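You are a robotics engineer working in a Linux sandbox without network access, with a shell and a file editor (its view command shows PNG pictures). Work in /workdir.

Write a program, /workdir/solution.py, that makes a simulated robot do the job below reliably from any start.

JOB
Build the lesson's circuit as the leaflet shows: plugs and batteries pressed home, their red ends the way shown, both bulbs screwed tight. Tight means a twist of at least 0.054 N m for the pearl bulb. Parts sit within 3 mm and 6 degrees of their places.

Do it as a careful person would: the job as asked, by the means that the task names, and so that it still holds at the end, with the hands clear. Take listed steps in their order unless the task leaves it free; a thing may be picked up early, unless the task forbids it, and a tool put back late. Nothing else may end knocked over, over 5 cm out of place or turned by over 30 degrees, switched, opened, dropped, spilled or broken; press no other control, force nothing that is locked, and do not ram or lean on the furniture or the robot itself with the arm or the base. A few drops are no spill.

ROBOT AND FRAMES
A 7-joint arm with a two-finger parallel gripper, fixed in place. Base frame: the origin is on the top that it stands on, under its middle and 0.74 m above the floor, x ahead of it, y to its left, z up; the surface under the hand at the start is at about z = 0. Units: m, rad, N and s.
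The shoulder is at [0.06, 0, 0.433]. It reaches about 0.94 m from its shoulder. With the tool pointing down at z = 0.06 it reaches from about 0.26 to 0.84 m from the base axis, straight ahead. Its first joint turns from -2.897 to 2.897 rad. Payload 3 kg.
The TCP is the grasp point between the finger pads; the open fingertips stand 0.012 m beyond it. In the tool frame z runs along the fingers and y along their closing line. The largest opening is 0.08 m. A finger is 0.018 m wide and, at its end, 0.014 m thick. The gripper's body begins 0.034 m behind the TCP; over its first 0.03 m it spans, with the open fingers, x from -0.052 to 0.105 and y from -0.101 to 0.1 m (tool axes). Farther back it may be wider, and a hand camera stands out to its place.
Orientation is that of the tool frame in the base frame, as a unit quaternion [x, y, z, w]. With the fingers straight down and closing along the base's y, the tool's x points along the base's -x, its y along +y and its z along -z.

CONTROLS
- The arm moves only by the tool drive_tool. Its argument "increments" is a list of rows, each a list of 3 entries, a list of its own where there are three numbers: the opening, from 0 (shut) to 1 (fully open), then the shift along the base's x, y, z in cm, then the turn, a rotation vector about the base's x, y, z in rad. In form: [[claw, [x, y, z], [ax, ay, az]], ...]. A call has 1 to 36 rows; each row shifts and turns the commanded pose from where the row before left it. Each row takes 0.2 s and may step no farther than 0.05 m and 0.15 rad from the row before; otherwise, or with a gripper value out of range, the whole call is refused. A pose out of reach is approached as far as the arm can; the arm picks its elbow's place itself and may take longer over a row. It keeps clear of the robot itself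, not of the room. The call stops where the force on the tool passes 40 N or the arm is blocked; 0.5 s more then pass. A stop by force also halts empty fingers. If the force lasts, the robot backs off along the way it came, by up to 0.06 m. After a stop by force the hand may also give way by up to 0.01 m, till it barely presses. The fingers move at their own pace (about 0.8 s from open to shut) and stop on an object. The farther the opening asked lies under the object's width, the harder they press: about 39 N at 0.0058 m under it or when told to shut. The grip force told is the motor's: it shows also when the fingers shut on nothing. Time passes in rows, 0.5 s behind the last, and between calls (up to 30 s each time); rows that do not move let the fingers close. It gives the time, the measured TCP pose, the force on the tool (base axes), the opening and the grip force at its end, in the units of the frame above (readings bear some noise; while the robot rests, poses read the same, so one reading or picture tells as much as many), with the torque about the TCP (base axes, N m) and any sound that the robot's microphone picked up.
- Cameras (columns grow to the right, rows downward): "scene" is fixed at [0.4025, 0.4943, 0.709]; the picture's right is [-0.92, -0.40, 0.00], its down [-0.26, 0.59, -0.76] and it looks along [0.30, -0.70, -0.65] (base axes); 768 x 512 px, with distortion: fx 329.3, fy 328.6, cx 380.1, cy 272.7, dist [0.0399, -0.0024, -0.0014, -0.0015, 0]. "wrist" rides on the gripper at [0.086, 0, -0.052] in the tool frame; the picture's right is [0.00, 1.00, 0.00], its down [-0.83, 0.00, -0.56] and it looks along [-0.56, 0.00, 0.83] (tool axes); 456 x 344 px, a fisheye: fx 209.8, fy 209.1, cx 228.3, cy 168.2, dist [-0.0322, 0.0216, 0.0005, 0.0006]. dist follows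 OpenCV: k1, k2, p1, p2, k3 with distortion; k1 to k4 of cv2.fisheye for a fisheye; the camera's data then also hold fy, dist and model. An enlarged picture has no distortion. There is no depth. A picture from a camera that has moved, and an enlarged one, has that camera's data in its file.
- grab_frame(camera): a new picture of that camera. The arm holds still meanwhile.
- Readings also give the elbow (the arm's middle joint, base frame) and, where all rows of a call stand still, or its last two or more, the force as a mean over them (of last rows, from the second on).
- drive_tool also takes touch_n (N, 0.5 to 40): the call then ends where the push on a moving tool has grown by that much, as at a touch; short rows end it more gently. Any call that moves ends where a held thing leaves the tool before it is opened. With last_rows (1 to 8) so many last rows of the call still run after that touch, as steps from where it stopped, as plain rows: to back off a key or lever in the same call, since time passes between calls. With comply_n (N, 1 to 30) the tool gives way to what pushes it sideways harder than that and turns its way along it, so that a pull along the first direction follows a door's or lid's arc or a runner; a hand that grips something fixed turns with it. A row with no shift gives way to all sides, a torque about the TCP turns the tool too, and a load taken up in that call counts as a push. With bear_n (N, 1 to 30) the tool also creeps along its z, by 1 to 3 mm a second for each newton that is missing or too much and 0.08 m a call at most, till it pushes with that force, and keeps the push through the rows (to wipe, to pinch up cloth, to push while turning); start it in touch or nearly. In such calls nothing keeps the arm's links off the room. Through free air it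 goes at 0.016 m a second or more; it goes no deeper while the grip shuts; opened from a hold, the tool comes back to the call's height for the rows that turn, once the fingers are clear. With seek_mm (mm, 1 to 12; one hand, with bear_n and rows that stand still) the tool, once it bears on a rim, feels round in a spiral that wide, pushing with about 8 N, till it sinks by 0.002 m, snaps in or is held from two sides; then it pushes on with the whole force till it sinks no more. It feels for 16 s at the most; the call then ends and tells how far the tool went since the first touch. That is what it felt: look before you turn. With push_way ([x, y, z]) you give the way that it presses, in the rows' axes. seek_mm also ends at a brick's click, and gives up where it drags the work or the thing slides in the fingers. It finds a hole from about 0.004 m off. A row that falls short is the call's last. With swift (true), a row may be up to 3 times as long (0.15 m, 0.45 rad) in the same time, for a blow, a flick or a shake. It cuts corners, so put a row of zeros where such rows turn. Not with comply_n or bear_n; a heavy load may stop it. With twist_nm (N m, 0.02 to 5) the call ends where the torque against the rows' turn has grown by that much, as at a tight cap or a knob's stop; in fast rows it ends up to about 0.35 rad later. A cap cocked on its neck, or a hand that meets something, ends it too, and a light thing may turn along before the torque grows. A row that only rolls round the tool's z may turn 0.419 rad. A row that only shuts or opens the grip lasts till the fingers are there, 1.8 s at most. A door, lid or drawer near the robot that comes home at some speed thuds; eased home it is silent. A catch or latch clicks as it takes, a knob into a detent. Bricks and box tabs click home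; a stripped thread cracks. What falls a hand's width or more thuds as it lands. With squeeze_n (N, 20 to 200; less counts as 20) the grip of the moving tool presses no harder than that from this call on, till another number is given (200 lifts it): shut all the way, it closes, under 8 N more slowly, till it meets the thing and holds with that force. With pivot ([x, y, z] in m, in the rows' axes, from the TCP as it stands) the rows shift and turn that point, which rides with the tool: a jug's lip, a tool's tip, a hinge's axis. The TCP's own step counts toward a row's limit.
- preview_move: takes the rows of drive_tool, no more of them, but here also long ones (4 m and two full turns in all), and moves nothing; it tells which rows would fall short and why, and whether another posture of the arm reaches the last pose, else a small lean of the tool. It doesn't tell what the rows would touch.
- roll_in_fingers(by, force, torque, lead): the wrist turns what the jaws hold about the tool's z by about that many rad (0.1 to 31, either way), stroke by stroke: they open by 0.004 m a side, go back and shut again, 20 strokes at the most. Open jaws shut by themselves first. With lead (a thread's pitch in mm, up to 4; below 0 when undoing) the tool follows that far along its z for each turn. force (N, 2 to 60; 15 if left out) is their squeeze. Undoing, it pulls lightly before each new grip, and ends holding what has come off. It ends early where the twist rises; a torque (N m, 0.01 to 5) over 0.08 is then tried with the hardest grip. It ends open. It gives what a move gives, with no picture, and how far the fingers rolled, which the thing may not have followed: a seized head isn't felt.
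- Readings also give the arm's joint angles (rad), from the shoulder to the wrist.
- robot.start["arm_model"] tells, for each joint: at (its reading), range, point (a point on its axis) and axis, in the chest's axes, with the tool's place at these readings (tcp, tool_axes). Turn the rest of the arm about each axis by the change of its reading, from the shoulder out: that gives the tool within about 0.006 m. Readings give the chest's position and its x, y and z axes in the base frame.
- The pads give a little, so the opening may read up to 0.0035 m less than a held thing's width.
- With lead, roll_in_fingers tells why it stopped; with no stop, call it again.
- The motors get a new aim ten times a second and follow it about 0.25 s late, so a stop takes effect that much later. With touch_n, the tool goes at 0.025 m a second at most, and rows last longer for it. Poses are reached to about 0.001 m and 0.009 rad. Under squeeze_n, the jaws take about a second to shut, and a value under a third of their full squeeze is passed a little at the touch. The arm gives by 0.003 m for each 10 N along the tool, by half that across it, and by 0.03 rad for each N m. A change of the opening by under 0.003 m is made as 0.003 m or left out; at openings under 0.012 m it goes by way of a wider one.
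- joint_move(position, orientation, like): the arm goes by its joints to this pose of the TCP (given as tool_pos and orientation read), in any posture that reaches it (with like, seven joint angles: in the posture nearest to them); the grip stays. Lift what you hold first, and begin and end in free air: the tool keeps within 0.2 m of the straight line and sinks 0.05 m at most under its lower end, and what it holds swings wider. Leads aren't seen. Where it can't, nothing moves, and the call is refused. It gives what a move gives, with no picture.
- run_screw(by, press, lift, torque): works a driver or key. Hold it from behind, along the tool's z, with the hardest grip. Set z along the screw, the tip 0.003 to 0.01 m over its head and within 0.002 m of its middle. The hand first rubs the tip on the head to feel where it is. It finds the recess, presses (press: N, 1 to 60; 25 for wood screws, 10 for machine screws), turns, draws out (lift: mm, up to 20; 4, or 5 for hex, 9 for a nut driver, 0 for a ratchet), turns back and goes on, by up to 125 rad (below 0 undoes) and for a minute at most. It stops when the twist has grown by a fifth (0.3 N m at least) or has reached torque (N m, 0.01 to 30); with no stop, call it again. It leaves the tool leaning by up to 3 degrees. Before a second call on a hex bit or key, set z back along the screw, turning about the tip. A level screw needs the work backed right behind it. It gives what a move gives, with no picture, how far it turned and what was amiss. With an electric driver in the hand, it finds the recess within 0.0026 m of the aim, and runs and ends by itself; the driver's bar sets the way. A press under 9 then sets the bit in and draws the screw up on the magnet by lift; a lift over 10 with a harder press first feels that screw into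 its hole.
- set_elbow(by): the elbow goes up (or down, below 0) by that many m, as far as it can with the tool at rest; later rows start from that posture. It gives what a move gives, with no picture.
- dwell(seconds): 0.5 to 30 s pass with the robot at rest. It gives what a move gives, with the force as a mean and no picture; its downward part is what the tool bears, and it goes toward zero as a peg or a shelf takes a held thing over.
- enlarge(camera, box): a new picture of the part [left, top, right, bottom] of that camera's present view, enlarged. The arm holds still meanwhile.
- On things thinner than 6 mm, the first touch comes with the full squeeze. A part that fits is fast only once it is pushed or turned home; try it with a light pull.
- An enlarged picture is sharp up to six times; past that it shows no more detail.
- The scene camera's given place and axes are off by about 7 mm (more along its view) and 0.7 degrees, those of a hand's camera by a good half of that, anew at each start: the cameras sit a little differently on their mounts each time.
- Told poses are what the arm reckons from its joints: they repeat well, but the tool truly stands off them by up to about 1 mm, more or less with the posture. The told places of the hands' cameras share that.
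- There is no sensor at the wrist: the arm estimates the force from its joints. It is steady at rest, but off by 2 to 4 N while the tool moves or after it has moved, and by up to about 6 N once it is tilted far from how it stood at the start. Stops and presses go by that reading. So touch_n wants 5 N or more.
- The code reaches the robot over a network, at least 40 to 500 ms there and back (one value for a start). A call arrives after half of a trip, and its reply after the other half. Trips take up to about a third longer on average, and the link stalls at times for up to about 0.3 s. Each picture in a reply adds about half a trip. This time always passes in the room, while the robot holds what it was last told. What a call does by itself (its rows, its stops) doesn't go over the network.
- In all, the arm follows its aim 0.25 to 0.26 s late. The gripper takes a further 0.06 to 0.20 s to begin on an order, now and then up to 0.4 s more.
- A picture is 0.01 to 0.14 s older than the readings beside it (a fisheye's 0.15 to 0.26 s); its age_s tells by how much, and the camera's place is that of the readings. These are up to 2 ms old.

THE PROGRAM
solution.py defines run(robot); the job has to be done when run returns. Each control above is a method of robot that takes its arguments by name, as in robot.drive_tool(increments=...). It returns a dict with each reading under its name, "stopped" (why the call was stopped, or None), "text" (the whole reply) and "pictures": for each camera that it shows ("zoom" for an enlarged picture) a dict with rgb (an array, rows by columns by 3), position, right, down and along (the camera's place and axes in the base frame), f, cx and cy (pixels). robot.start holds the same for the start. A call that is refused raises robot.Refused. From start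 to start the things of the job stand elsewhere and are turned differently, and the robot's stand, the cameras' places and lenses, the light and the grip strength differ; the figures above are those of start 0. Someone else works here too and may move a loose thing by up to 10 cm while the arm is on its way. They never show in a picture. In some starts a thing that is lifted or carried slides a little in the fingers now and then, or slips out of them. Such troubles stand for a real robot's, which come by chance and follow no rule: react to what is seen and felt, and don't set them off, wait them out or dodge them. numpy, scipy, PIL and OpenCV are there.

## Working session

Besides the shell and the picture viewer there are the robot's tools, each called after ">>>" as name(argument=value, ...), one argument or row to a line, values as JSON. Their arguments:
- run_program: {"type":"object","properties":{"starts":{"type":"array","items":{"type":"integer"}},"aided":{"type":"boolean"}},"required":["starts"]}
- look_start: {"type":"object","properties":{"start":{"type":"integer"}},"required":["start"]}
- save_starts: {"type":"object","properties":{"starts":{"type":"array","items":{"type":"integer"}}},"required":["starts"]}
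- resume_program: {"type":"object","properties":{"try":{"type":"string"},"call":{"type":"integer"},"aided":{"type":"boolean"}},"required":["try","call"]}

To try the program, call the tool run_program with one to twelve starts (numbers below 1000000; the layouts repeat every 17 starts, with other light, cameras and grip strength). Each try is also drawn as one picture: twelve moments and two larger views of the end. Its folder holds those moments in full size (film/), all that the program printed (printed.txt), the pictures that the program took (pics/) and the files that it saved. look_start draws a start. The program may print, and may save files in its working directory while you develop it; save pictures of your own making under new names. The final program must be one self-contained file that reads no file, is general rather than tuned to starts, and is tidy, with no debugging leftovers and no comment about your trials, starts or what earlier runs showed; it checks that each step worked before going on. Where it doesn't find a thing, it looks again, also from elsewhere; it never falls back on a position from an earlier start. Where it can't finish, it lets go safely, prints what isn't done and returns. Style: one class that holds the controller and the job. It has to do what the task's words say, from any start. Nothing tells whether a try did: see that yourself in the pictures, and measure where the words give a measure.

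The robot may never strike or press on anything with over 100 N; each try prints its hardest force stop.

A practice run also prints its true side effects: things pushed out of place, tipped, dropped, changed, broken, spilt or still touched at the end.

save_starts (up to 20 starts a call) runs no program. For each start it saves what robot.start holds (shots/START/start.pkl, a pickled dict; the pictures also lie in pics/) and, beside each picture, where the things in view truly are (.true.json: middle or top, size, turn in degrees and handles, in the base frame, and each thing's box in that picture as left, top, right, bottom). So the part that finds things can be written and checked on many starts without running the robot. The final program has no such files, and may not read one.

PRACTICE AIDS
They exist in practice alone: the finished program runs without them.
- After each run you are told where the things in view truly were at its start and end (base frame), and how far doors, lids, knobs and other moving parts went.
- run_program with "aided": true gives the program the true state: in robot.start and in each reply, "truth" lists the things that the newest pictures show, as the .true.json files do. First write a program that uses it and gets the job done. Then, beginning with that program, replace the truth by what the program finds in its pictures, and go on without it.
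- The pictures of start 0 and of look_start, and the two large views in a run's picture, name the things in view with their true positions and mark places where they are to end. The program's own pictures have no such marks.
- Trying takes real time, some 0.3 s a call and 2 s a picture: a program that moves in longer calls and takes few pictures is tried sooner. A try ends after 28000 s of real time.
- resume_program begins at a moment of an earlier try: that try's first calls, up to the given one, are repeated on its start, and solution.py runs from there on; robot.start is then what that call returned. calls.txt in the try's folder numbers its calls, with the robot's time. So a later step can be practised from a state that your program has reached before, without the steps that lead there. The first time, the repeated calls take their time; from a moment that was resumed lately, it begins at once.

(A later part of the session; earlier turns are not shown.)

```bash
cd /workdir && ls && wc -l src/*.py && cat mk.sh && cat src/a_geometry.py src/b_models.py
```

```text
dev
lay.py
mk.sh
pics
runs
shots
solution.py
src
src_017
stage
start0
  234 src/a_geometry.py
  222 src/b_models.py
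  381 src/c_vision.py
  218 src/d_motion.py
  272 src/e_looking.py
  198 src/f_planning.py
  140 src/g_handling.py
  124 src/h_job.py
 1789 total
#!/bin/bash
cd /workdir
python - "$1" <<'P'
import os,sys
parts=[open('src/'+f).read().rstrip('\n')+'\n' for f in sorted(os.listdir('src')) if f.endswith('.py')]
s=parts[0]+''.join(('\n' if p.startswith(' ') else '\n\n')+p for p in parts[1:])
if sys.argv[1]!='final': s+=open('stage/trace.py').read()
open('solution.py','w').write(s);compile(s,'solution.py','exec');print(s.count('\n'),'lines')
P
"""Builds the lesson circuit: eleven plugs, two bulbs and two batteries, in the leaflet's order."""
import heapq
import itertools
from contextlib import suppress
from types import SimpleNamespace

import cv2
import numpy as np
from scipy import ndimage
from scipy.spatial.transform import Rotation

# ---------------------------------------------------------------- poses and boxes

X, Y, Z = np.eye(3)
MM = 0.001
DEG = np.pi / 180


def turn(axis, angle=1.0):
    return Rotation.from_rotvec(np.asarray(axis, float) * angle).as_matrix()


def pose(place=(0, 0, 0), axes=None):
    T = np.eye(4)
    T[:3, 3] = place
    if axes is not None:
        T[:3, :3] = axes
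    return T


def spun(axis, angle):
    return pose(axes=turn(axis, angle))


def flat(x, y, z, yaw=0.0):
    return pose((x, y, z), turn(Z, yaw))


def inverse(T):
    return pose(-T[:3, :3].T @ T[:3, 3], T[:3, :3].T)


def apply(T, points):
    return np.asarray(points, float) @ T[:3, :3].T + T[:3, 3]


def moved(T, shift):
    return pose(T[:3, 3] + shift, T[:3, :3])


def nudged(T, step):
    """T shifted by step[:3] and turned about its own origin by step[3:], both in base axes."""
    return pose(T[:3, 3] + step[:3], turn(step[3:]) @ T[:3, :3])


def difference(T, start):
    """The step for which nudged(start, step) is T."""
    return np.r_[T[:3, 3] - start[:3, 3], Rotation.from_matrix(T[:3, :3] @ start[:3, :3].T).as_rotvec()]


def unit(v):
    return v / np.maximum(np.linalg.norm(v, axis=-1, keepdims=True), 1e-12)


def span(x, y, z):
    """A box, as (pose, half sizes), from its extents in mm."""
    limits = np.sort(np.array([x, y, z], float)) * MM
    return pose(limits.mean(1)), (limits[:, 1] - limits[:, 0]) / 2


def placed(T, boxes):
    return [(T @ frame, half) for frame, half in boxes]


def stacked(boxes):
    return np.array([b[0] for b in boxes]), np.array([b[1] for b in boxes])


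def point_gaps(points, frames, halves):
    """Signed distance of every point to every box."""
    local = np.einsum('...bi,bij->...bj', points[..., None, :] - frames[:, :3, 3], frames[:, :3, :3])
    out = np.abs(local) - halves
    return np.linalg.norm(np.maximum(out, 0), axis=-1) + np.minimum(out.max(-1), 0)


def pair_gaps(A, a, B, b):
    """Gap between paired boxes along their best separating axis."""
    R = A[:, :3, :3].transpose(0, 2, 1) @ B[:, :3, :3]
    t = np.einsum('nji,nj->ni', A[:, :3, :3], B[:, :3, 3] - A[:, :3, 3])
    M = np.abs(R)
    own = np.abs(t) - a - np.einsum('nij,nj->ni', M, b)
    other = np.abs(np.einsum('nij,ni->nj', R, t)) - b - np.einsum('nij,ni->nj', M, a)
    i, j = [1, 2, 0], [2, 0, 1]
    cross = (np.abs(t[:, j, None] * R[:, i] - t[:, i, None] * R[:, j])
             - a[:, i, None] * M[:, j] - a[:, j, None] * M[:, i]
             - b[:, None, i] * M[:, :, j] - b[:, None, j] * M[:, :, i])
    length = np.sqrt(np.maximum(1 - R ** 2, 1e-12))
    cross = np.where(length > 0.05, cross / length, -1.0)
    return np.maximum(np.maximum(own.max(1), other.max(1)), cross.max((1, 2)))


def box_gaps(poses, boxes, room, cap=0.03):
    """Gap, up to cap, between the room and each of the boxes when they ride on each of the poses."""
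    frames, halves = stacked(boxes)
    frames = np.asarray(poses)[:, None] @ frames
    near = point_gaps(frames[..., :3, 3], *room) - np.linalg.norm(halves, axis=1)[:, None] < cap
    n, k, b = np.nonzero(near)
    gaps = np.full(frames.shape[:2], cap)
    if len(n):
        np.minimum.at(gaps, (n, k), pair_gaps(frames[n, k], halves[k], room[0][b], room[1][b]))
    return gaps


def hidden(points, eye, frames, halves):
    """Which of the points a box hides from the eye."""
    start = np.einsum('bi,bij->bj', eye - frames[:, :3, 3], frames[:, :3, :3])
    way = np.einsum('ni,bij->nbj', points - eye, frames[:, :3, :3])
    way = np.where(np.abs(way) < 1e-9, 1e-9, way)
    first, second = (-halves - start) / way, (halves - start) / way
    enter, leave = np.minimum(first, second).max(2), np.maximum(first, second).min(2)
    return ((enter < leave) & (enter > 0) & (enter < 0.995)).any(1)


# ---------------------------------------------------------------- the arm and its hand

SHOULDER = np.array([0.06, 0.0, 0.433])
UPPER_ARM, FOREARM, ELBOW_OFFSET = 0.316, 0.384, 0.0825
LINKS = [(0, 0, 0), (0, 0, -90), (0, UPPER_ARM, 90), (ELBOW_OFFSET, 0, 90),
         (-ELBOW_OFFSET, FOREARM, -90), (0, 0, 90), (0.088, 0, 90)]
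JOINT_SIGN = np.array([1, 1, 1, -1, 1, -1, 1.0])
JOINT_ZERO = np.array([0, 0, 0, 0, 0, np.pi, np.pi / 4])
JOINT_RANGE = np.array([[-2.8, 2.8], [-1.68, 1.68], [-2.8, 2.8], [0.58, 3.0], [-2.8, 2.8], [-0.53, 2.3], [-3.6, 2.03]])
FLANGE_TO_TOOL = flat(0, 0, 0.207, 135 * DEG)

# Balls that cover the links: link, then middle and radius in mm.
BALLS = np.array([
    (0, 0, 0, -310, 76), (0, 0, 0, -270, 70), (0, 0, 0, -230, 64), (0, 0, 0, -190, 60), (0, 0, 0, -140, 60),
    (0, 0, -30, -80, 60), (0, 0, -72, 0, 60), (1, 0, 0, 72, 60), (1, 0, 0, 0, 60), (1, 0, -80, 30, 60),
    (1, 0, -150, 0, 60), (2, 0, 0, -90, 60), (2, 40, 30, -40, 60), (2, 82, 55, 0, 60), (3, 0, 0, 55, 60),
    (3, -40, 40, 30, 60), (3, -82, 100, 0, 60), (4, 0, 0, -220, 60), (4, 0, 60, -160, 45), (4, 0, 85, -100, 35),
    (4, 0, 85, -50, 40), (4, 0, 75, 0, 55), (4, 0, 30, 0, 52), (5, 0, 0, 5, 52), (5, 45, 15, 0, 52),
    (5, 88, 35, 0, 48), (5, 88, -10, 0, 46), (6, 0, 0, 70, 47), (6, 42, 42, 80, 38)])
TRUNK, WRIST, SWINGING = slice(0, 12), slice(18, None), slice(10, None)

HAND_BODY = [span((-21, 21), (-101, 101), (-45, -34)), span((-26, 26), (-104, 104), (-60, -45)),
             span((-32, 32), (-104, 104), (-128, -60)), span((-53, -30), (-22, 22), (-86, -44)),
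             (pose((0.0935, 0, -0.0675), turn(Y, -34 * DEG)), np.array([15, 18, 13]) * MM),
             (pose((0.055, 0, -0.087), turn(Y, -20 * DEG)), np.array([32, 10, 7]) * MM)]
STAND = [span((-200, 143), (-139, 221), (68, 101)), span((-100, 60), (-96, 96), (100, 240)),
         span((-210, -120), (130, 220), (100, 1000))]
FULL_OPENING = 0.08
HAND_MARGIN = 0.014  # The robot keeps its hand this much farther from its trunk than the boxes and balls would.


def fingers(opening):
    """Boxes of both fingers; the first two are the tips."""
    g = opening / 2 / MM
    return [span((-w, w), (side * (g + inner), side * (g + outer)), z)
            for w, inner, outer, z in ((9, 0, 14.5, (-7, 12)), (10, 4, 21, (-16, -7)), (11, 10, 27, (-34, -16)))
            for side in (1, -1)]


def link(index, angle):
    a, d, twist = LINKS[index]
    c, s, ct, st = np.cos(angle), np.sin(angle), np.cos(twist * DEG), np.sin(twist * DEG)
    T = np.zeros(np.shape(angle) + (4, 4))
    T[..., 0, 0], T[..., 0, 1], T[..., 0, 3], T[..., 3, 3] = c, -s, a, 1
    T[..., 1, 0], T[..., 1, 1], T[..., 1, 2], T[..., 1, 3] = s * ct, c * ct, -st, -st * d
    T[..., 2, 0], T[..., 2, 1], T[..., 2, 2], T[..., 2, 3] = s * st, c * st, ct, ct * d
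    return T


def link_frames(joints):
    """Frames of the seven links and, last, of the tool."""
    angles = np.asarray(joints) * JOINT_SIGN + JOINT_ZERO
    frames = [pose(SHOULDER)]
    for i in range(7):
        frames.append(frames[-1] @ link(i, angles[..., i]))
    return np.stack(frames[1:] + [frames[-1] @ FLANGE_TO_TOOL], -3)


def postures(tool, last=None):
    """All joint angles that give the tool's pose, for a sweep of the last joint."""
    last = (np.linspace(*JOINT_RANGE[6], 110) if last is None else last) + JOINT_ZERO[6]
    sixth = tool @ inverse(FLANGE_TO_TOOL) @ np.linalg.inv(link(6, last))
    back = np.einsum('nji,nj->ni', sixth[:, :3, :3], SHOULDER - sixth[:, :3, 3])
    upper, fore = np.hypot(UPPER_ARM, ELBOW_OFFSET), np.hypot(FOREARM, ELBOW_OFFSET)
    with np.errstate(invalid='ignore', divide='ignore'):
        elbow = (np.arccos((upper ** 2 + fore ** 2 - (back ** 2).sum(1)) / (2 * upper * fore))
                 + np.arctan2(UPPER_ARM, ELBOW_OFFSET) + np.arctan2(FOREARM, ELBOW_OFFSET) - 2 * np.pi)
        across = ELBOW_OFFSET * (1 - np.cos(elbow)) - UPPER_ARM * np.sin(elbow)
        along = ELBOW_OFFSET * np.sin(elbow) - UPPER_ARM * np.cos(elbow) - FOREARM
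        roll = np.arcsin(back[:, 2] / across)
    good = np.tile(np.nonzero(np.isfinite(roll))[0], 2)
    roll = np.where(np.arange(len(good)) < len(good) // 2, roll[good], np.pi - roll[good])
    pitch = np.arctan2(along[good], across[good] * np.cos(roll)) - np.arctan2(back[good, 1], back[good, 0])
    lower = link(3, elbow[good]) @ link(4, roll) @ link(5, pitch)
    R = sixth[good, :3, :3] @ lower[:, :3, :3].transpose(0, 2, 1)
    angles = np.vstack([np.column_stack([np.arctan2(s * R[:, 1, 2], s * R[:, 0, 2]),
                                         s * np.arccos(np.clip(R[:, 2, 2], -1, 1)),
                                         np.arctan2(s * R[:, 2, 1], -s * R[:, 2, 0]),
                                         elbow[good], roll, pitch, last[good]]) for s in (1, -1)])
    middle = JOINT_RANGE.mean(1)
    joints = ((angles - JOINT_ZERO) * JOINT_SIGN - middle + np.pi) % (2 * np.pi) - np.pi + middle
    return joints[((joints >= JOINT_RANGE[:, 0]) & (joints <= JOINT_RANGE[:, 1])).all(1)]


def nearest_posture(tool, joints):
    """The posture for the tool's pose that is closest to the given one, or None."""
    sweep = np.r_[np.linspace(-0.1, 0.1, 81), np.linspace(-1, 1, 100)]
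    found = postures(tool, joints[6] + sweep)
    return found[np.argmin(((found - joints) ** 2).sum(1))] if len(found) else None


def strain(joints):
    """Grows near the joints' limits and with an awkward elbow or wrist."""
    room = np.minimum(joints - JOINT_RANGE[:, 0], JOINT_RANGE[:, 1] - joints)
    return 1.5 * np.exp(-room / 0.1).sum(-1) + 0.3 * joints[..., 2] ** 2 + 0.1 * joints[..., 4] ** 2


def arm_gaps(joints, room):
    """Least gap of the links to the room, and of wrist and hand to the arm's own trunk."""
    frames = link_frames(joints)
    own = frames[:, BALLS[:, 0]]
    middles = np.einsum('nkij,kj->nki', own[..., :3, :3], BALLS[:, 1:4] * MM) + own[..., :3, 3]
    radii = BALLS[:, 4] * MM
    to_room = (point_gaps(middles[:, SWINGING], *room).min(2) - radii[SWINGING]).min(1)
    apart = np.linalg.norm(middles[:, WRIST, None] - middles[:, None, TRUNK], axis=-1)
    to_wrist = (apart - radii[WRIST, None] - radii[TRUNK]).min((1, 2))
    trunk = np.einsum('nki,nij->nkj', middles[:, TRUNK] - frames[:, 7, None, :3, 3], frames[:, 7, :3, :3])
    to_hand = (point_gaps(trunk, *stacked(HAND_BODY + fingers(FULL_OPENING)[:2])).min(2) - radii[TRUNK]).min(1)
    return np.minimum(to_room, np.minimum(to_wrist, to_hand - HAND_MARGIN))


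# ---------------------------------------------------------------- what the things look like (sizes in mm)

# A paint: its place in the chroma plane, how far it may fade or deepen, and its range of log brightness.
PAINTS = {name: np.array(values, np.float32) for name, values in dict(
    blue=(-0.33, -0.072, 0.45, 1.2, -0.5, 1.0), navy=(-0.18, -0.025, 0.5, 1.15, -1.0, 0.05),
    green=(-0.06, 0.24, 0.35, 1.3, -0.8, 1.0), yellow=(0.34, 0.1, 0.55, 1.25, -0.6, 1.0),
    orange=(0.44, -0.04, 0.58, 1.25, -0.5, 1.0), red=(0.38, -0.2, 0.35, 1.8, -0.8, 1.0),
    wood=(0.15, 0.005, 0.65, 1.6, -0.6, 1.0), brass=(0.2, 0.07, 0.4, 1.6, -0.3, 1.0),
    black=(-0.03, -0.01, -1.5, 1.2, -2.2, -0.15), grey=(-0.04, -0.005, -0.5, 1.2, -0.35, 0.55),
    white=(-0.02, 0.0, -1.5, 1.2, 0.3, 1.3), steel=(-0.03, 0.0, -2.0, 2.0, -0.4, 1.3),
    hole=(0.1, 0.0, 0.0, 2.0, -2.2, -0.3)).items()}


def block(paint, half, bevel, middle=(0, 0, 0)):
    """A convex solid: a box with rounded edges."""
    corner = unit(np.array([c for c in itertools.product(range(4), repeat=3) if sum(c) == 3], float))
    signs = np.array(list(itertools.product((-1, 1), repeat=3)))
    points = (signs[:, None] * (np.subtract(half, bevel) + bevel * corner)).reshape(-1, 3) + middle
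    core = (pose(np.multiply(middle, MM)), (np.array(half) - 0.4 * bevel - 0.1) * MM)
    return SimpleNamespace(points=points * MM, paint=PAINTS[paint], core=core)


def lathe(paint, profile, frame=np.eye(4)):
    """A convex solid turned about z from (radius, height) pairs."""
    angles = np.linspace(0, 2 * np.pi, 20, endpoint=False)
    points = np.array([(r * np.cos(a), r * np.sin(a), z) for r, z in profile for a in angles]) * MM
    radius = max(r for r, _ in profile)
    heights = [z for r, z in profile if r > 0.7 * radius]
    side = (-0.62 * radius, 0.62 * radius)
    core = placed(frame, [span(side, side, (min(heights) + 0.2, max(heights) - 0.2))])[0]
    return SimpleNamespace(points=apply(frame, points), paint=PAINTS[paint], core=core)


def bounds(solid):
    return span(*np.c_[solid.points.min(0), solid.points.max(0)] / MM)


def along(ring, spacing):
    """Evenly spaced points on a closed polygon, and the polygon's direction at each."""
    sides = np.roll(ring, -1, 0) - ring
    ends = np.cumsum(np.linalg.norm(sides[:, :2], axis=1))
    count = max(4, int(ends[-1] / spacing))
    places = (np.arange(count) + 0.5) * ends[-1] / count
    k = np.searchsorted(ends, places)
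    share = (ends[k] - places) / np.linalg.norm(sides[k, :2], axis=1)
    return ring[k] + (1 - share[:, None]) * sides[k], sides[k]


def mark(paint, corners, height, spacing=2.0, frame=np.eye(4)):
    """The border of a flat printed shape, as rows of point, direction, facing and paint."""
    points, ways = along(np.c_[corners, np.full(len(corners), height)], spacing)
    rest = np.tile(np.r_[frame[:3, 2], paint], (len(points), 1))
    return np.c_[apply(frame, points * MM), unit(ways) @ frame[:3, :3].T, rest]


def oblong(x, y):
    (left, right), (low, high) = sorted(x), sorted(y)
    return np.array([(left, low), (right, low), (right, high), (left, high)], float)


def disc(x, y, radius):
    angles = np.linspace(0, 2 * np.pi, 48, endpoint=False)
    return np.c_[x + radius * np.cos(angles), y + radius * np.sin(angles)]


def shape(solids, marks=(), spacing=2 * MM):
    return SimpleNamespace(solids=solids, marks=np.vstack([np.zeros((0, 15)), *marks]), spacing=spacing,
                           cores=[solid.core for solid in solids])


PANEL_TOP, RACK_TOP = 26 * MM, 22 * MM
PIN_OFFSET = 19
ROWS, COLUMNS = (87, 29, -29, -87), (-88, 0, 88)
SOCKETS = [(-108, ROWS[0]), (108, ROWS[0])] + [(x, y) for y in ROWS[1:] for x in COLUMNS]
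HOLDERS = [(-34, ROWS[0]), (34, ROWS[0])]
RINGS = np.array([(x + side * PIN_OFFSET, y) for x, y in SOCKETS for side in (-1, 1)])


def panel_model():
    marks = [mark(PAINTS['brass'], disc(x, y, 5), 26.5) for x, y in RINGS]
    holders = [block(paint, half, 0.5, (x + shift, y, 26 + half[2])) for x, y in HOLDERS for paint, shift, half in (
        ('red', -28.25, (2, 8, 8)), ('black', -19, (3, 10, 7)), ('black', 19, (3, 10, 7)), ('black', 28.25, (2, 8, 8)))]
    slab = block('white', (160, 120, 13), 0.5, (0, 0, 13))
    return SimpleNamespace(shape=shape([slab, *holders], marks, 6 * MM), top=PANEL_TOP,
                           boxes=[bounds(solid) for solid in (slab, *holders)])


def rack_model(sockets, bulb_holes=(), cradles=()):
    marks = [mark(PAINTS['hole'], disc(x + side * PIN_OFFSET, y, 2.8), 22, 1.2) for x, y in sockets for side in (-1, 1)]
    marks += [mark(PAINTS['hole'], disc(x, y, 5), 22, 1.5) for x, y in bulb_holes]
    posts = [span((x + side * 16, x + side * 23), (y - 13, y + 13), (22, 28)) for x, y in cradles for side in (-1, 1)]
    slab = block('wood', (100, 130, 11), 0.5, (0, 0, 11))
    return SimpleNamespace(shape=shape([slab], marks, 6 * MM), top=RACK_TOP, boxes=[bounds(slab), *posts],
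                           sockets=sockets, bulb_holes=bulb_holes, cradles=cradles)


PANEL = panel_model()
RACKS = [rack_model([(x, y) for x in (-46, 46) for y in (-95, -31.7, 31.7, 95)]),
         rack_model([(-46, -95), (-46, -31.7), (-46, 31.7)], [(46, -95), (46, -31.7)], [(46, 31.7), (0, 95)])]

# The leaflet, from the middle of its foot; the walls and the lab stand, from the panel.
LEAFLET_WIDTH, LEAFLET_LEAN = 424, spun(X, -30 * DEG)
LEAFLET_BOXES = placed(LEAFLET_LEAN, [span((-217, 217), (-1, 40), (0, 310))])
SURROUNDINGS = [span((-2000, 2000), (340, 1000), (0, 2000)), span((760, 1000), (-2000, 2000), (0, 2000)),
                span((570, 760), (190, 340), (0, 600))]


def grips(width, closing, approach, angles, seats, cost=0.0, middle=(0, 0, 0)):
    """Tool poses in a thing's frame. A seat is where the gripped middle sits between the pads, x and z, and a cost."""
    tools, costs = [], []
    for angle, side, (x, z, extra) in itertools.product(angles, (1, -1), seats):
        ahead = turn(closing, angle * DEG) @ approach
        axes = np.column_stack([np.cross(side * closing, ahead), side * closing, ahead])
        tools.append(pose(np.multiply(middle, MM), axes) @ pose((-x * MM, 0, -z * MM)))
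        costs.append(cost + extra)
    return SimpleNamespace(width=width * MM, tools=np.array(tools), costs=np.array(costs))


def presses(width, top):
    """Tool poses with the fingertips just over a thing's top. A leaning hand bears on the centre line with its edge."""
    family = grips(width, X, -Z, range(-50, 51, 5), [(0, 13, 0.0)], middle=(0, 0, top))
    for k, tool in enumerate(family.tools):
        lean = round(tool[2, 0], 3)
        family.tools[k] = tool @ pose((8 * MM * np.sign(lean), 0, 0))
        family.costs[k] = 1.5 * (lean != 0) + 8 * lean ** 2
    return family


PLUG_SEATS = [(0, 6, 0.0), (0, 9.5, 0.15), (0, 13, 0.8)]
BY_ENDS = grips(54, X, -Z, range(-180, 180, 5), PLUG_SEATS)
OFF_CENTRE = grips(54, X, -Z, (-100, -90, -80, 80, 90, 100), [(x, 6, abs(x) / 4) for x in (-7, -4, 4, 7)])
BY_SIDES = grips(22, Y, -Z, range(-50, 51, 10), PLUG_SEATS[:2], 0.3)
BY_FACES = [grips(20, Z, side * Y, range(-40, 41, 20), PLUG_SEATS[:2], 0.3) for side in (1, -1)]
BY_CORNERS = [grips(20, Z, side * Y, (-25, -12, 0, 12, 25), [(0, 9, 0.0)], 2.0, (x, -7.5 * side, 0))
              for side in (1, -1) for x in (-20.5, 20.5)]
ON_TOP = presses(17, 10)


def plug(name, paint, ink, lines, knob=(), red_end=False):
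    """A plug in its own frame: x along it, away from a red end, and z from the pins to its top."""
    body = block(paint, (27, 11, 10), 2)
    pins = [lathe('steel', [(0.8, -25), (2, -23), (2, -10)], pose((x * MM, 0, 0))) for x in (-PIN_OFFSET, PIN_OFFSET)]
    blurred_ink = np.r_[PAINTS[paint][:2], -0.5, 1.2, ink]
    marks = [mark(blurred_ink, oblong(x, y), 10.4) for x, y in lines]
    rough = [body]
    if red_end:
        marks.append(mark(PAINTS['red'], oblong((-25, -14), (-9, 9)), 10.4))
        marks += [mark(PAINTS['red'], oblong((-27, -16.5), (-7.5, 7.5)), 11, frame=spun(X, a * DEG)) for a in (-90, 90)]
        rough.append(block('red', (5.5, 11, 10), 2, (-21.5, 0, 0)))
    ends = [np.eye(4), spun(Z, np.pi)]
    return SimpleNamespace(
        name=name, paint=PAINTS[paint], shape=shape([body, *pins, *knob], marks), rough=shape(rough, spacing=3 * MM),
        boxes=[bounds(solid) for solid in (body, *knob, *pins)],
        attitudes=[turn(Z, yaw * DEG) @ turn(Y, pitch * DEG) @ turn(X, roll * DEG)
                   for yaw in range(0, 360 if red_end else 180, 10) for pitch in (0, -25, 25) for roll in (0, 45)],
        rests=[(Y, 0, 11), (-Y, 0, 11), (Z, 0, 10), (-Z, 0, 10)],
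        twins=[end @ spun(X, k * np.pi / 2) for end in ends[:1 + red_end] for k in range(4)],
        alike=ends[:2 - red_end], grips=[BY_ENDS, OFF_CENTRE, BY_SIDES] + BY_CORNERS + ([] if knob else BY_FACES),
        fastening=ON_TOP, squeeze=200, home=36 * MM, entry=7 * MM, rim=15 * MM)


DARK, LIGHT = (-2.2, 0.3), (0.1, 1.3)
LEADS = [((-23, -10), (-0.8, 0.8)), ((10, 23), (-0.8, 0.8))]
LINE = [((-23, 23), (-0.8, 0.8))]
FRAME = [((-10, 10), (3.8, 5)), ((-10, 10), (-5, -3.8)), ((-10, -8.8), (-5, 5)), ((8.8, 10), (-5, 5))]
BULB_SOCKET = [lathe('steel', [(7.5, 10), (7.5, 20)])]
BUTTON = [lathe('steel', [(8, 10), (8, 13.5)]), lathe('black', [(6.3, 13.5), (6.3, 18), (5.3, 19)])]
DOME = [lathe('green', [(5, 10), (5, 15), (4.4, 17.6), (2.6, 19.4), (0, 20)])]
LINK = plug('link', 'black', LIGHT, LINE)
FUSE = plug('fuse', 'orange', DARK, LINE + FRAME)
RESISTOR = plug('resistor', 'blue', LIGHT, LEADS + FRAME)
SWITCH = plug('push switch', 'red', LIGHT, LEADS, BUTTON)
DIODE = plug('diode', 'green', LIGHT, LEADS[1:], DOME, red_end=True)
BUZZER = plug('buzzer', 'grey', DARK, LEADS[1:], [lathe('black', [(8.5, 10), (8.5, 16.3), (7.8, 17.2)])], red_end=True)
WHITE_LAMP = plug('white lamp', 'white', DARK, LEADS, BULB_SOCKET)
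YELLOW_LAMP = plug('yellow lamp', 'yellow', DARK, LEADS, BULB_SOCKET)


def battery():
    """A battery along x, its red end toward -x."""
    frame = spun(Y, np.pi / 2)
    cell = shape([lathe('red', [(7, -24), (7, -11)], frame), lathe('navy', [(7, -11), (7, 25)], frame)])
    return SimpleNamespace(
        name='battery', paint=PAINTS['navy'], shape=cell, rough=cell, boxes=[span((-25, 25), (-6.5, 6.5), (-6.5, 6.5))],
        attitudes=[turn(Z, yaw * DEG) for yaw in range(0, 360, 10)], rests=[(X, 90, 7.2)], twins=[np.eye(4)],
        alike=[spun(X, angle * DEG) for angle in range(0, 360, 4)], squeeze=200,
        grips=[grips(14, Y, -Z, [0], [(0, 6, 0.0), (0, 8.5, 0.5)]),
               grips(14, Y, -Z, [-30, -20, -10, 10, 20, 30], [(0, 8.5, 0.0)], 2.0), grips(50, X, -Z, [0], [(0, 6, 0.0)], 3.0)],
        fastening=presses(0, 7), home=37 * MM, entry=None, rim=12 * MM)


def bulb():
    """A bulb about the middle of its glass, its thread toward -z."""
    glass = lathe('white', [(8.4 * np.sin(a), 8.6 * np.cos(a)) for a in np.arange(0, 120, 18) * DEG] + [(5.3, -10.5)])
    whole = shape([glass, lathe('steel', [(4.7, -10.5), (4.7, -17.8), (2.5, -19.3)])], spacing=MM)
    families = [grips(16.8, X, -Z, range(0, 125, 5), [(0, 3.8, 0.0), (0, 8.5, 0.3), (5, 8.3, 0.6), (-5, 8.3, 0.6)])]
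    down, points = turn(X, 79 * DEG) @ -Z, np.vstack([solid.points for solid in whole.solids]) / MM
    seats = [(x, 7.5, x * x / 8) for x in range(-6, 7, 2)]
    for slant in range(-60, 61, 10):
        closing = turn(down, slant * DEG) @ np.cross(down, X)
        ends = points[[np.argmin(points @ closing), np.argmax(points @ closing)]]
        families.append(grips(round(np.ptp(ends @ closing)), closing, down, (-12, 0, 12), seats,
                              2.0 + (slant / 35) ** 2, ends.mean(0)))
    return SimpleNamespace(
        name='bulb', paint=PAINTS['white'], shape=whole, rough=whole,
        boxes=[span((-7.5, 7.5), (-7.5, 7.5), (-8, 8)), span((-4.5, 4.5), (-4.5, 4.5), (-19, -8))],
        attitudes=[np.eye(3)] + [turn(Z, yaw * DEG) @ turn(Y, 79 * DEG) for yaw in range(0, 360, 20)],
        rests=[(Z, 79, 8.3), (Z, 0, 10.3)], twins=[np.eye(4)],
        alike=[spun(Z, angle * DEG) for angle in range(0, 360, 10)], squeeze=25,
        grips=families, fastening=grips(16.8, X, -Z, [0], [(0, 3.8, 0.0)]), home=66.4 * MM, entry=4.3 * MM, rim=9 * MM)


BATTERY, BULB = battery(), bulb()
KINDS = [SWITCH, FUSE, LINK, WHITE_LAMP, YELLOW_LAMP, RESISTOR, DIODE, BUZZER, BULB, BATTERY]

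# The leaflet's steps, each from left to right. Every red end points left.
LESSON = [[(SWITCH, SOCKETS[0]), (FUSE, SOCKETS[1])],
          [(LINK, SOCKETS[2]), (WHITE_LAMP, SOCKETS[3]), (YELLOW_LAMP, SOCKETS[4])],
          [(RESISTOR, SOCKETS[5]), (DIODE, SOCKETS[6]), (LINK, SOCKETS[7])],
          [(RESISTOR, SOCKETS[8]), (BUZZER, SOCKETS[9]), (LINK, SOCKETS[10])],
          [(BULB, SOCKETS[3]), (BULB, SOCKETS[4])],
          [(BATTERY, HOLDERS[0]), (BATTERY, HOLDERS[1])]]
```

```bash
cd /workdir && cat src/f_planning.py
```

```text
    # ------------------------------------------------------------ planning grips

    def spots(self, part, place):
        """Where the part may be set down: at its place, in a rack's free holes, or lying on a free patch."""
        kind, spots = part.kind, []
        goals = ('home', 'entry') if place else ('patch',) if part is self.held else ('rack', 'patch')

        def add(role, board, T, rim, cost, tips=()):
            alike = [T @ turned for turned in kind.alike]
            poses = alike + [moved(each @ spun(X, tip * DEG), 3 * MM * Z) for each in alike for tip in tips]
            spots.append(SimpleNamespace(role=role, board=board, poses=np.array(poses), resting=len(alike), rest=T, rim=rim,
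                                         cost=cost, final=role in goals))

        if place and kind is not BULB:
            add('home', self.panel, self.panel.pose @ place.pose, kind.rim, 0.0)
        if place and kind.entry:
            add('entry', self.panel, moved(self.panel.pose @ place.pose, kind.entry * Z), kind.rim - kind.entry, 2.0)
        others = np.array([other.pose[:2, 3] for other in self.parts if other is not self.held] + [(9, 9)])
        for rack in self.boards[1:]:
            holes = rack.kind.bulb_holes if kind is BULB else rack.kind.cradles if kind is BATTERY else rack.kind.sockets
            for (x, y), yaw in itertools.product(holes, (0, np.pi)[:1 + (len(kind.alike) == 1)]):
                T = rack.pose @ flat(x * MM, y * MM, RACK_TOP + kind.rests[-1][2] * MM, yaw)
                if np.linalg.norm(others - T[:2, 3], axis=1).min() > 0.036:
                    add('rack', rack, T, kind.rim, 1.0)
        axis, angle, height = kind.rests[0]
        lying = Rotation.align_vectors([turn(Y, angle * DEG) @ Z], [axis])[0].as_matrix()
        plug_sides = (0, np.pi) if len(kind.alike) == 1 else (0,)
        for point, yaw, side in itertools.product(self.free_patches(), np.arange(8) * np.pi / 4, plug_sides):
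            T = pose(point + (height + 1) * MM * Z, turn(Z, yaw) @ lying) @ spun(X, side)
            add('patch', None, T, 0.0, 2.0, (-20, 20) if len(kind.alike) < 3 else ())
        return spots

    def free_patches(self):
        """A few points on the table or a rack with much room round them."""
        x, y = np.meshgrid(np.arange(-0.45, 0.46, 0.015), np.arange(-0.21, 0.13, 0.015))
        points = apply(self.panel.pose, np.column_stack([x.ravel(), y.ravel(), 0 * x.ravel()]))
        rim = 0.035 * np.array([X, -X, Y, -Y])
        heights = ground(points[:, None] + rim, self.boards)
        points[:, 2] = heights[:, 0]
        frames, halves = self.room()
        gaps = point_gaps(points + 0.012 * Z, frames, halves)
        gaps[frames[:, 2, 3] + halves[:, 2] < points[:, 2:] + MM] = 1
        scores = np.minimum(gaps.min(1), 0.08) - 0.2 * np.abs(np.hypot(*points[:, :2].T) - 0.5) + points[:, 2]
        scores[(np.ptp(heights, axis=1) > 0) | (points[:, 2] > RACK_TOP) | (gaps.min(1) < 0.035)] = -np.inf
        patches = []
        while len(patches) < 4 and np.isfinite(scores.max()):
            patches.append(points[scores.argmax()])
            scores[np.linalg.norm(points - patches[-1], axis=1) < 0.12] = -np.inf
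        return patches

    def tightness(self, tools, opening, room, leniency=0.0):
        """A cost for each tool pose that grows as the hand comes close to something; infinite where it would touch."""
        near = point_gaps(tools[:, :3, 3].mean(0), *room) < 0.22
        gaps = box_gaps(tools, fingers(opening) + HAND_BODY, (room[0][near], room[1][near]), 0.015)
        tips, rest = gaps[:, :2].min(1) + leniency - 0.5 * MM, gaps[:, 2:].min(1) + leniency - 2 * MM
        least = np.minimum(tips, rest)
        costs = 2 * np.exp(-tips / (1.5 * MM)) + 3 * np.exp(-rest / (3 * MM)) + 4 * (least < 0)
        return np.where(least > -MM, costs, np.inf)

    def misgivings(self, tools):
        """A cost for each tool pose that is like those tried since the last part got home."""
        return sum(4 * np.exp(-10 * (((tools - T) * [1, 1, 1, 20]) ** 2).sum((-2, -1))) for T in self.attempts)

    def way_up(self, tool, width, room, load=(), may_slide=False):
        """A clear way between a tool pose and free air: its cost, the shifts down and up, and the posture at its top.

        A load that lies under an edge is slid out from there first.
        """
        def clear(shifts, boxes, needed):
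            return box_gaps([moved(tool, shift) for shift in shifts], boxes, room).min() > needed

        def postures_along(shifts):
            path = [lowest]
            for shift in shifts:
                joints = nearest_posture(moved(tool, shift), path[-1])
                if joints is None or np.abs(joints - path[-1]).max() > 0.45:
                    return None
                path.append(joints)
            return np.array(path) if arm_gaps(np.array(path), room).min() > ARM_GAP else None

        lowest, cost = self.best_posture(tool, room, ARM_GAP)
        hand, outward = HAND_BODY + fingers(width + 2 * PLAY), unit((tool[:3, 3] - SHOULDER) * [1, 1, 0])
        rise = max(HOVER - tool[2, 3] - LIFT, 0.01)
        slides = [0 * Z] + [reach * turn(Z, k * np.pi / 6) @ X for reach in (0.02, 0.035) for k in range(12) if may_slide]
        for slant in () if lowest is None else (Z, Z + 0.7 * outward, Z - 0.4 * outward, Z + 1.5 * outward):
            shifts = np.array([LIFT * Z / 2] + [LIFT * Z + rise * slant * share for share in (0, 0.3, 0.65, 1)])
            path = postures_along(shifts) if clear(shifts[1:], hand, 2 * MM) else None
            for slide in () if path is None else slides:
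                level = [3 * MM * Z + slide * share for share in (0.3, 0.65, 1)]
                if load and not clear(shifts[1:] + slide, load, 2 * MM):
                    continue
                if slide.any() and not (clear([*level, *shifts + slide], hand, MM) and clear([level[-1], shifts[0] + slide], load, 0)):
                    continue
                cost += max(strain(path).max() - strain(lowest), 0) + np.linalg.norm(slant - Z) + 2 * slide.any()
                up = [level[0] * Z, level[-1]] if slide.any() else []
                return SimpleNamespace(cost=cost, joints=path[-1], down=shifts[[-1, 1]], up=[*up, *shifts[[1, -1]] + slide])
        return SimpleNamespace(cost=np.inf)

    def cheapest_chain(self, part, spots, families):
        """The best chain of grips from the first spot to a final one: its cost and its links, or None.

        Every grip at every spot starts with a hopeful cost. Those on the best chain are then checked, first for the hand
        and then for the arm, until the best chain holds only checked ones.
        """
        room = self.room(part)
        tools = np.concatenate([family.tools for family in families])
        widths = np.concatenate([np.full(len(family.tools), family.width) for family in families])
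        for spot in spots:
            tilt = np.arccos(np.clip(-spot.poses[:, 2, :3] @ tools[:, :3, 2].T, -1, 1)) / DEG
            spot.costs = np.where(tilt < 62, (tilt / (22 if spot.role == 'home' else 44)) ** 2, np.inf) + USUAL_STRAIN
            spot.costs += np.concatenate([family.costs for family in families]) / 2
            spot.costs += self.misgivings(spot.poses[:, None] @ tools)
            spot.screened, spot.ways = False, {}
        if spots[0].role == 'hand':
            spots[0].costs = np.where(np.arange(len(tools)) == 0, 0, np.inf)[None]
            spots[0].screened, spots[0].ways = True, {(0, 0): None}
        final = np.array([spot.final for spot in spots])
        put = np.array([spot.costs.min(0) + spot.cost for spot in spots])
        take = np.array([spot.costs[:spot.resting].min(0) for spot in spots])
        while True:
            rest = np.where(final, 0, np.inf)
            for _ in range(4):
                onward = (put + rest[:, None]).min(0)
                rest = np.where(final, 0, (take + onward).min(1))
            if not np.isfinite(rest[0]):
                return None
            chain, here = [], 0
            while not final[here]:
                grip = np.argmin(take[here] + onward)
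                there = np.argmin(put[:, grip] + rest)
                chain += [(here, spots[here].costs[:spots[here].resting, grip].argmin(), grip),
                          (there, spots[there].costs[:, grip].argmin(), grip)]
                here = there
            doubtful = [(spots[n].screened, n, k, grip) for n, k, grip in chain if (k, grip) not in spots[n].ways]
            if not doubtful:
                return rest[0], [SimpleNamespace(spot=spots[n], pose=spots[n].poses[k], tool=spots[n].poses[k] @ tools[grip],
                                                 width=widths[grip], way=spots[n].ways[k, grip]) for n, k, grip in chain]
            screened, n, k, grip = min(doubtful, key=lambda entry: entry[0])
            spot = spots[n]
            if screened:
                load = placed(inverse(tools[grip]), part.kind.boxes)
                spot.ways[k, grip] = self.way_up(spot.poses[k] @ tools[grip], widths[grip], room, load, spot.role == 'start')
                spot.costs[k, grip] += max(spot.ways[k, grip].cost - USUAL_STRAIN, 0)
            else:
                for width in set(widths):
                    rows, columns = np.nonzero(np.isfinite(spot.costs) & (widths == width))
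                    if len(rows):
                        spot.costs[rows, columns] += self.tightness(spot.poses[rows] @ tools[columns], width + 2 * PLAY, room)
                spot.screened = True
            put[n], take[n] = spot.costs.min(0) + spot.cost, spot.costs[:spot.resting].min(0)

    def start_spot(self, part, role):
        poses = np.array([part.pose @ turned for turned in part.kind.alike])
        return SimpleNamespace(role=role, poses=poses, resting=len(poses), cost=np.inf, final=False)

    def plan(self, part, place):
        """How to take the part, from where it lies or from the fingers, to its place; with no place, to a free spot."""
        if part is self.held:
            grip = SimpleNamespace(width=self.gap, tools=inverse(self.in_hand)[None], costs=np.zeros(1))
            return self.cheapest_chain(part, [self.start_spot(part, 'hand')] + self.spots(part, place), [grip] + part.kind.grips)
        return self.cheapest_chain(part, [self.start_spot(part, 'start')] + self.spots(part, place), part.kind.grips)

    def plan_fastening(self, part):
        """The best way to bring the hand onto a part that stands at its place."""
        room, family = self.room(part), part.kind.fastening
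        turns = part.kind.alike[:18:2] if part.kind is BULB else [np.eye(4)]
        tools = part.pose @ np.array([turned @ tool for turned in turns for tool in family.tools])
        costs = self.tightness(tools, family.width + 2 * PLAY, room) + np.tile(family.costs, len(turns)) + self.misgivings(tools)
        ways = [(self.way_up(tools[k], family.width, room), k) for k in np.nonzero(np.isfinite(costs))[0]]
        way, k = min(ways, key=lambda option: option[0].cost + costs[option[1]], default=(None, None))
        if way is None or not np.isfinite(way.cost):
            raise Setback(f'the hand cannot get at the {part.kind.name}')
        return SimpleNamespace(tool=tools[k], width=family.width, way=way)

    def plan_shove(self, part):
        """A push with the shut fingers that slides a part along the ground to where it can be gripped, or None."""
        room, start, options = self.room(part), part.pose, []
        level = ground(start[:3, 3], self.boards)
        corners = np.vstack([solid.points for solid in part.kind.shape.solids]) @ start[:3, :3].T
        for heading in np.arange(0, 360, 5) * DEG:
            frame = flat(*start[:2, 3], level, heading)
            track = np.linspace(0, SHOVE, 7)[:, None] * frame[:3, 0]
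            slid = [moved(start, shift + 3 * MM * Z) for shift in track[1:]]
            if box_gaps(slid, part.kind.boxes, room).min() > -MM and ground(slid[-1][:3, 3], self.boards) == level:
                behind = (corners @ frame[:3, 0]).min() - 13 * MM
                for yaw, aside in itertools.product((0, np.pi), (-10, -5, 0, 5, 10)):
                    tool = frame @ pose((behind, aside * MM, 14 * MM), turn(Z, yaw) @ DOWNWARD)
                    cost = self.tightness(np.array([moved(tool, shift) for shift in track]), 0, room).max()
                    options.append((cost + abs(aside) / 10 + self.misgivings(tool), tool, track[-1]))
        for cost, tool, push in sorted(options, key=lambda option: option[0])[:40]:
            down, up = self.way_up(tool, 0, room), self.way_up(moved(tool, push), 0, room)
            part.pose = moved(start, push)
            helps = np.isfinite(cost + down.cost + up.cost) and self.plan(part, None)
            part.pose = start
            if helps:
                return SimpleNamespace(tool=tool, push=push, way=down, way_out=up)
        return None
```

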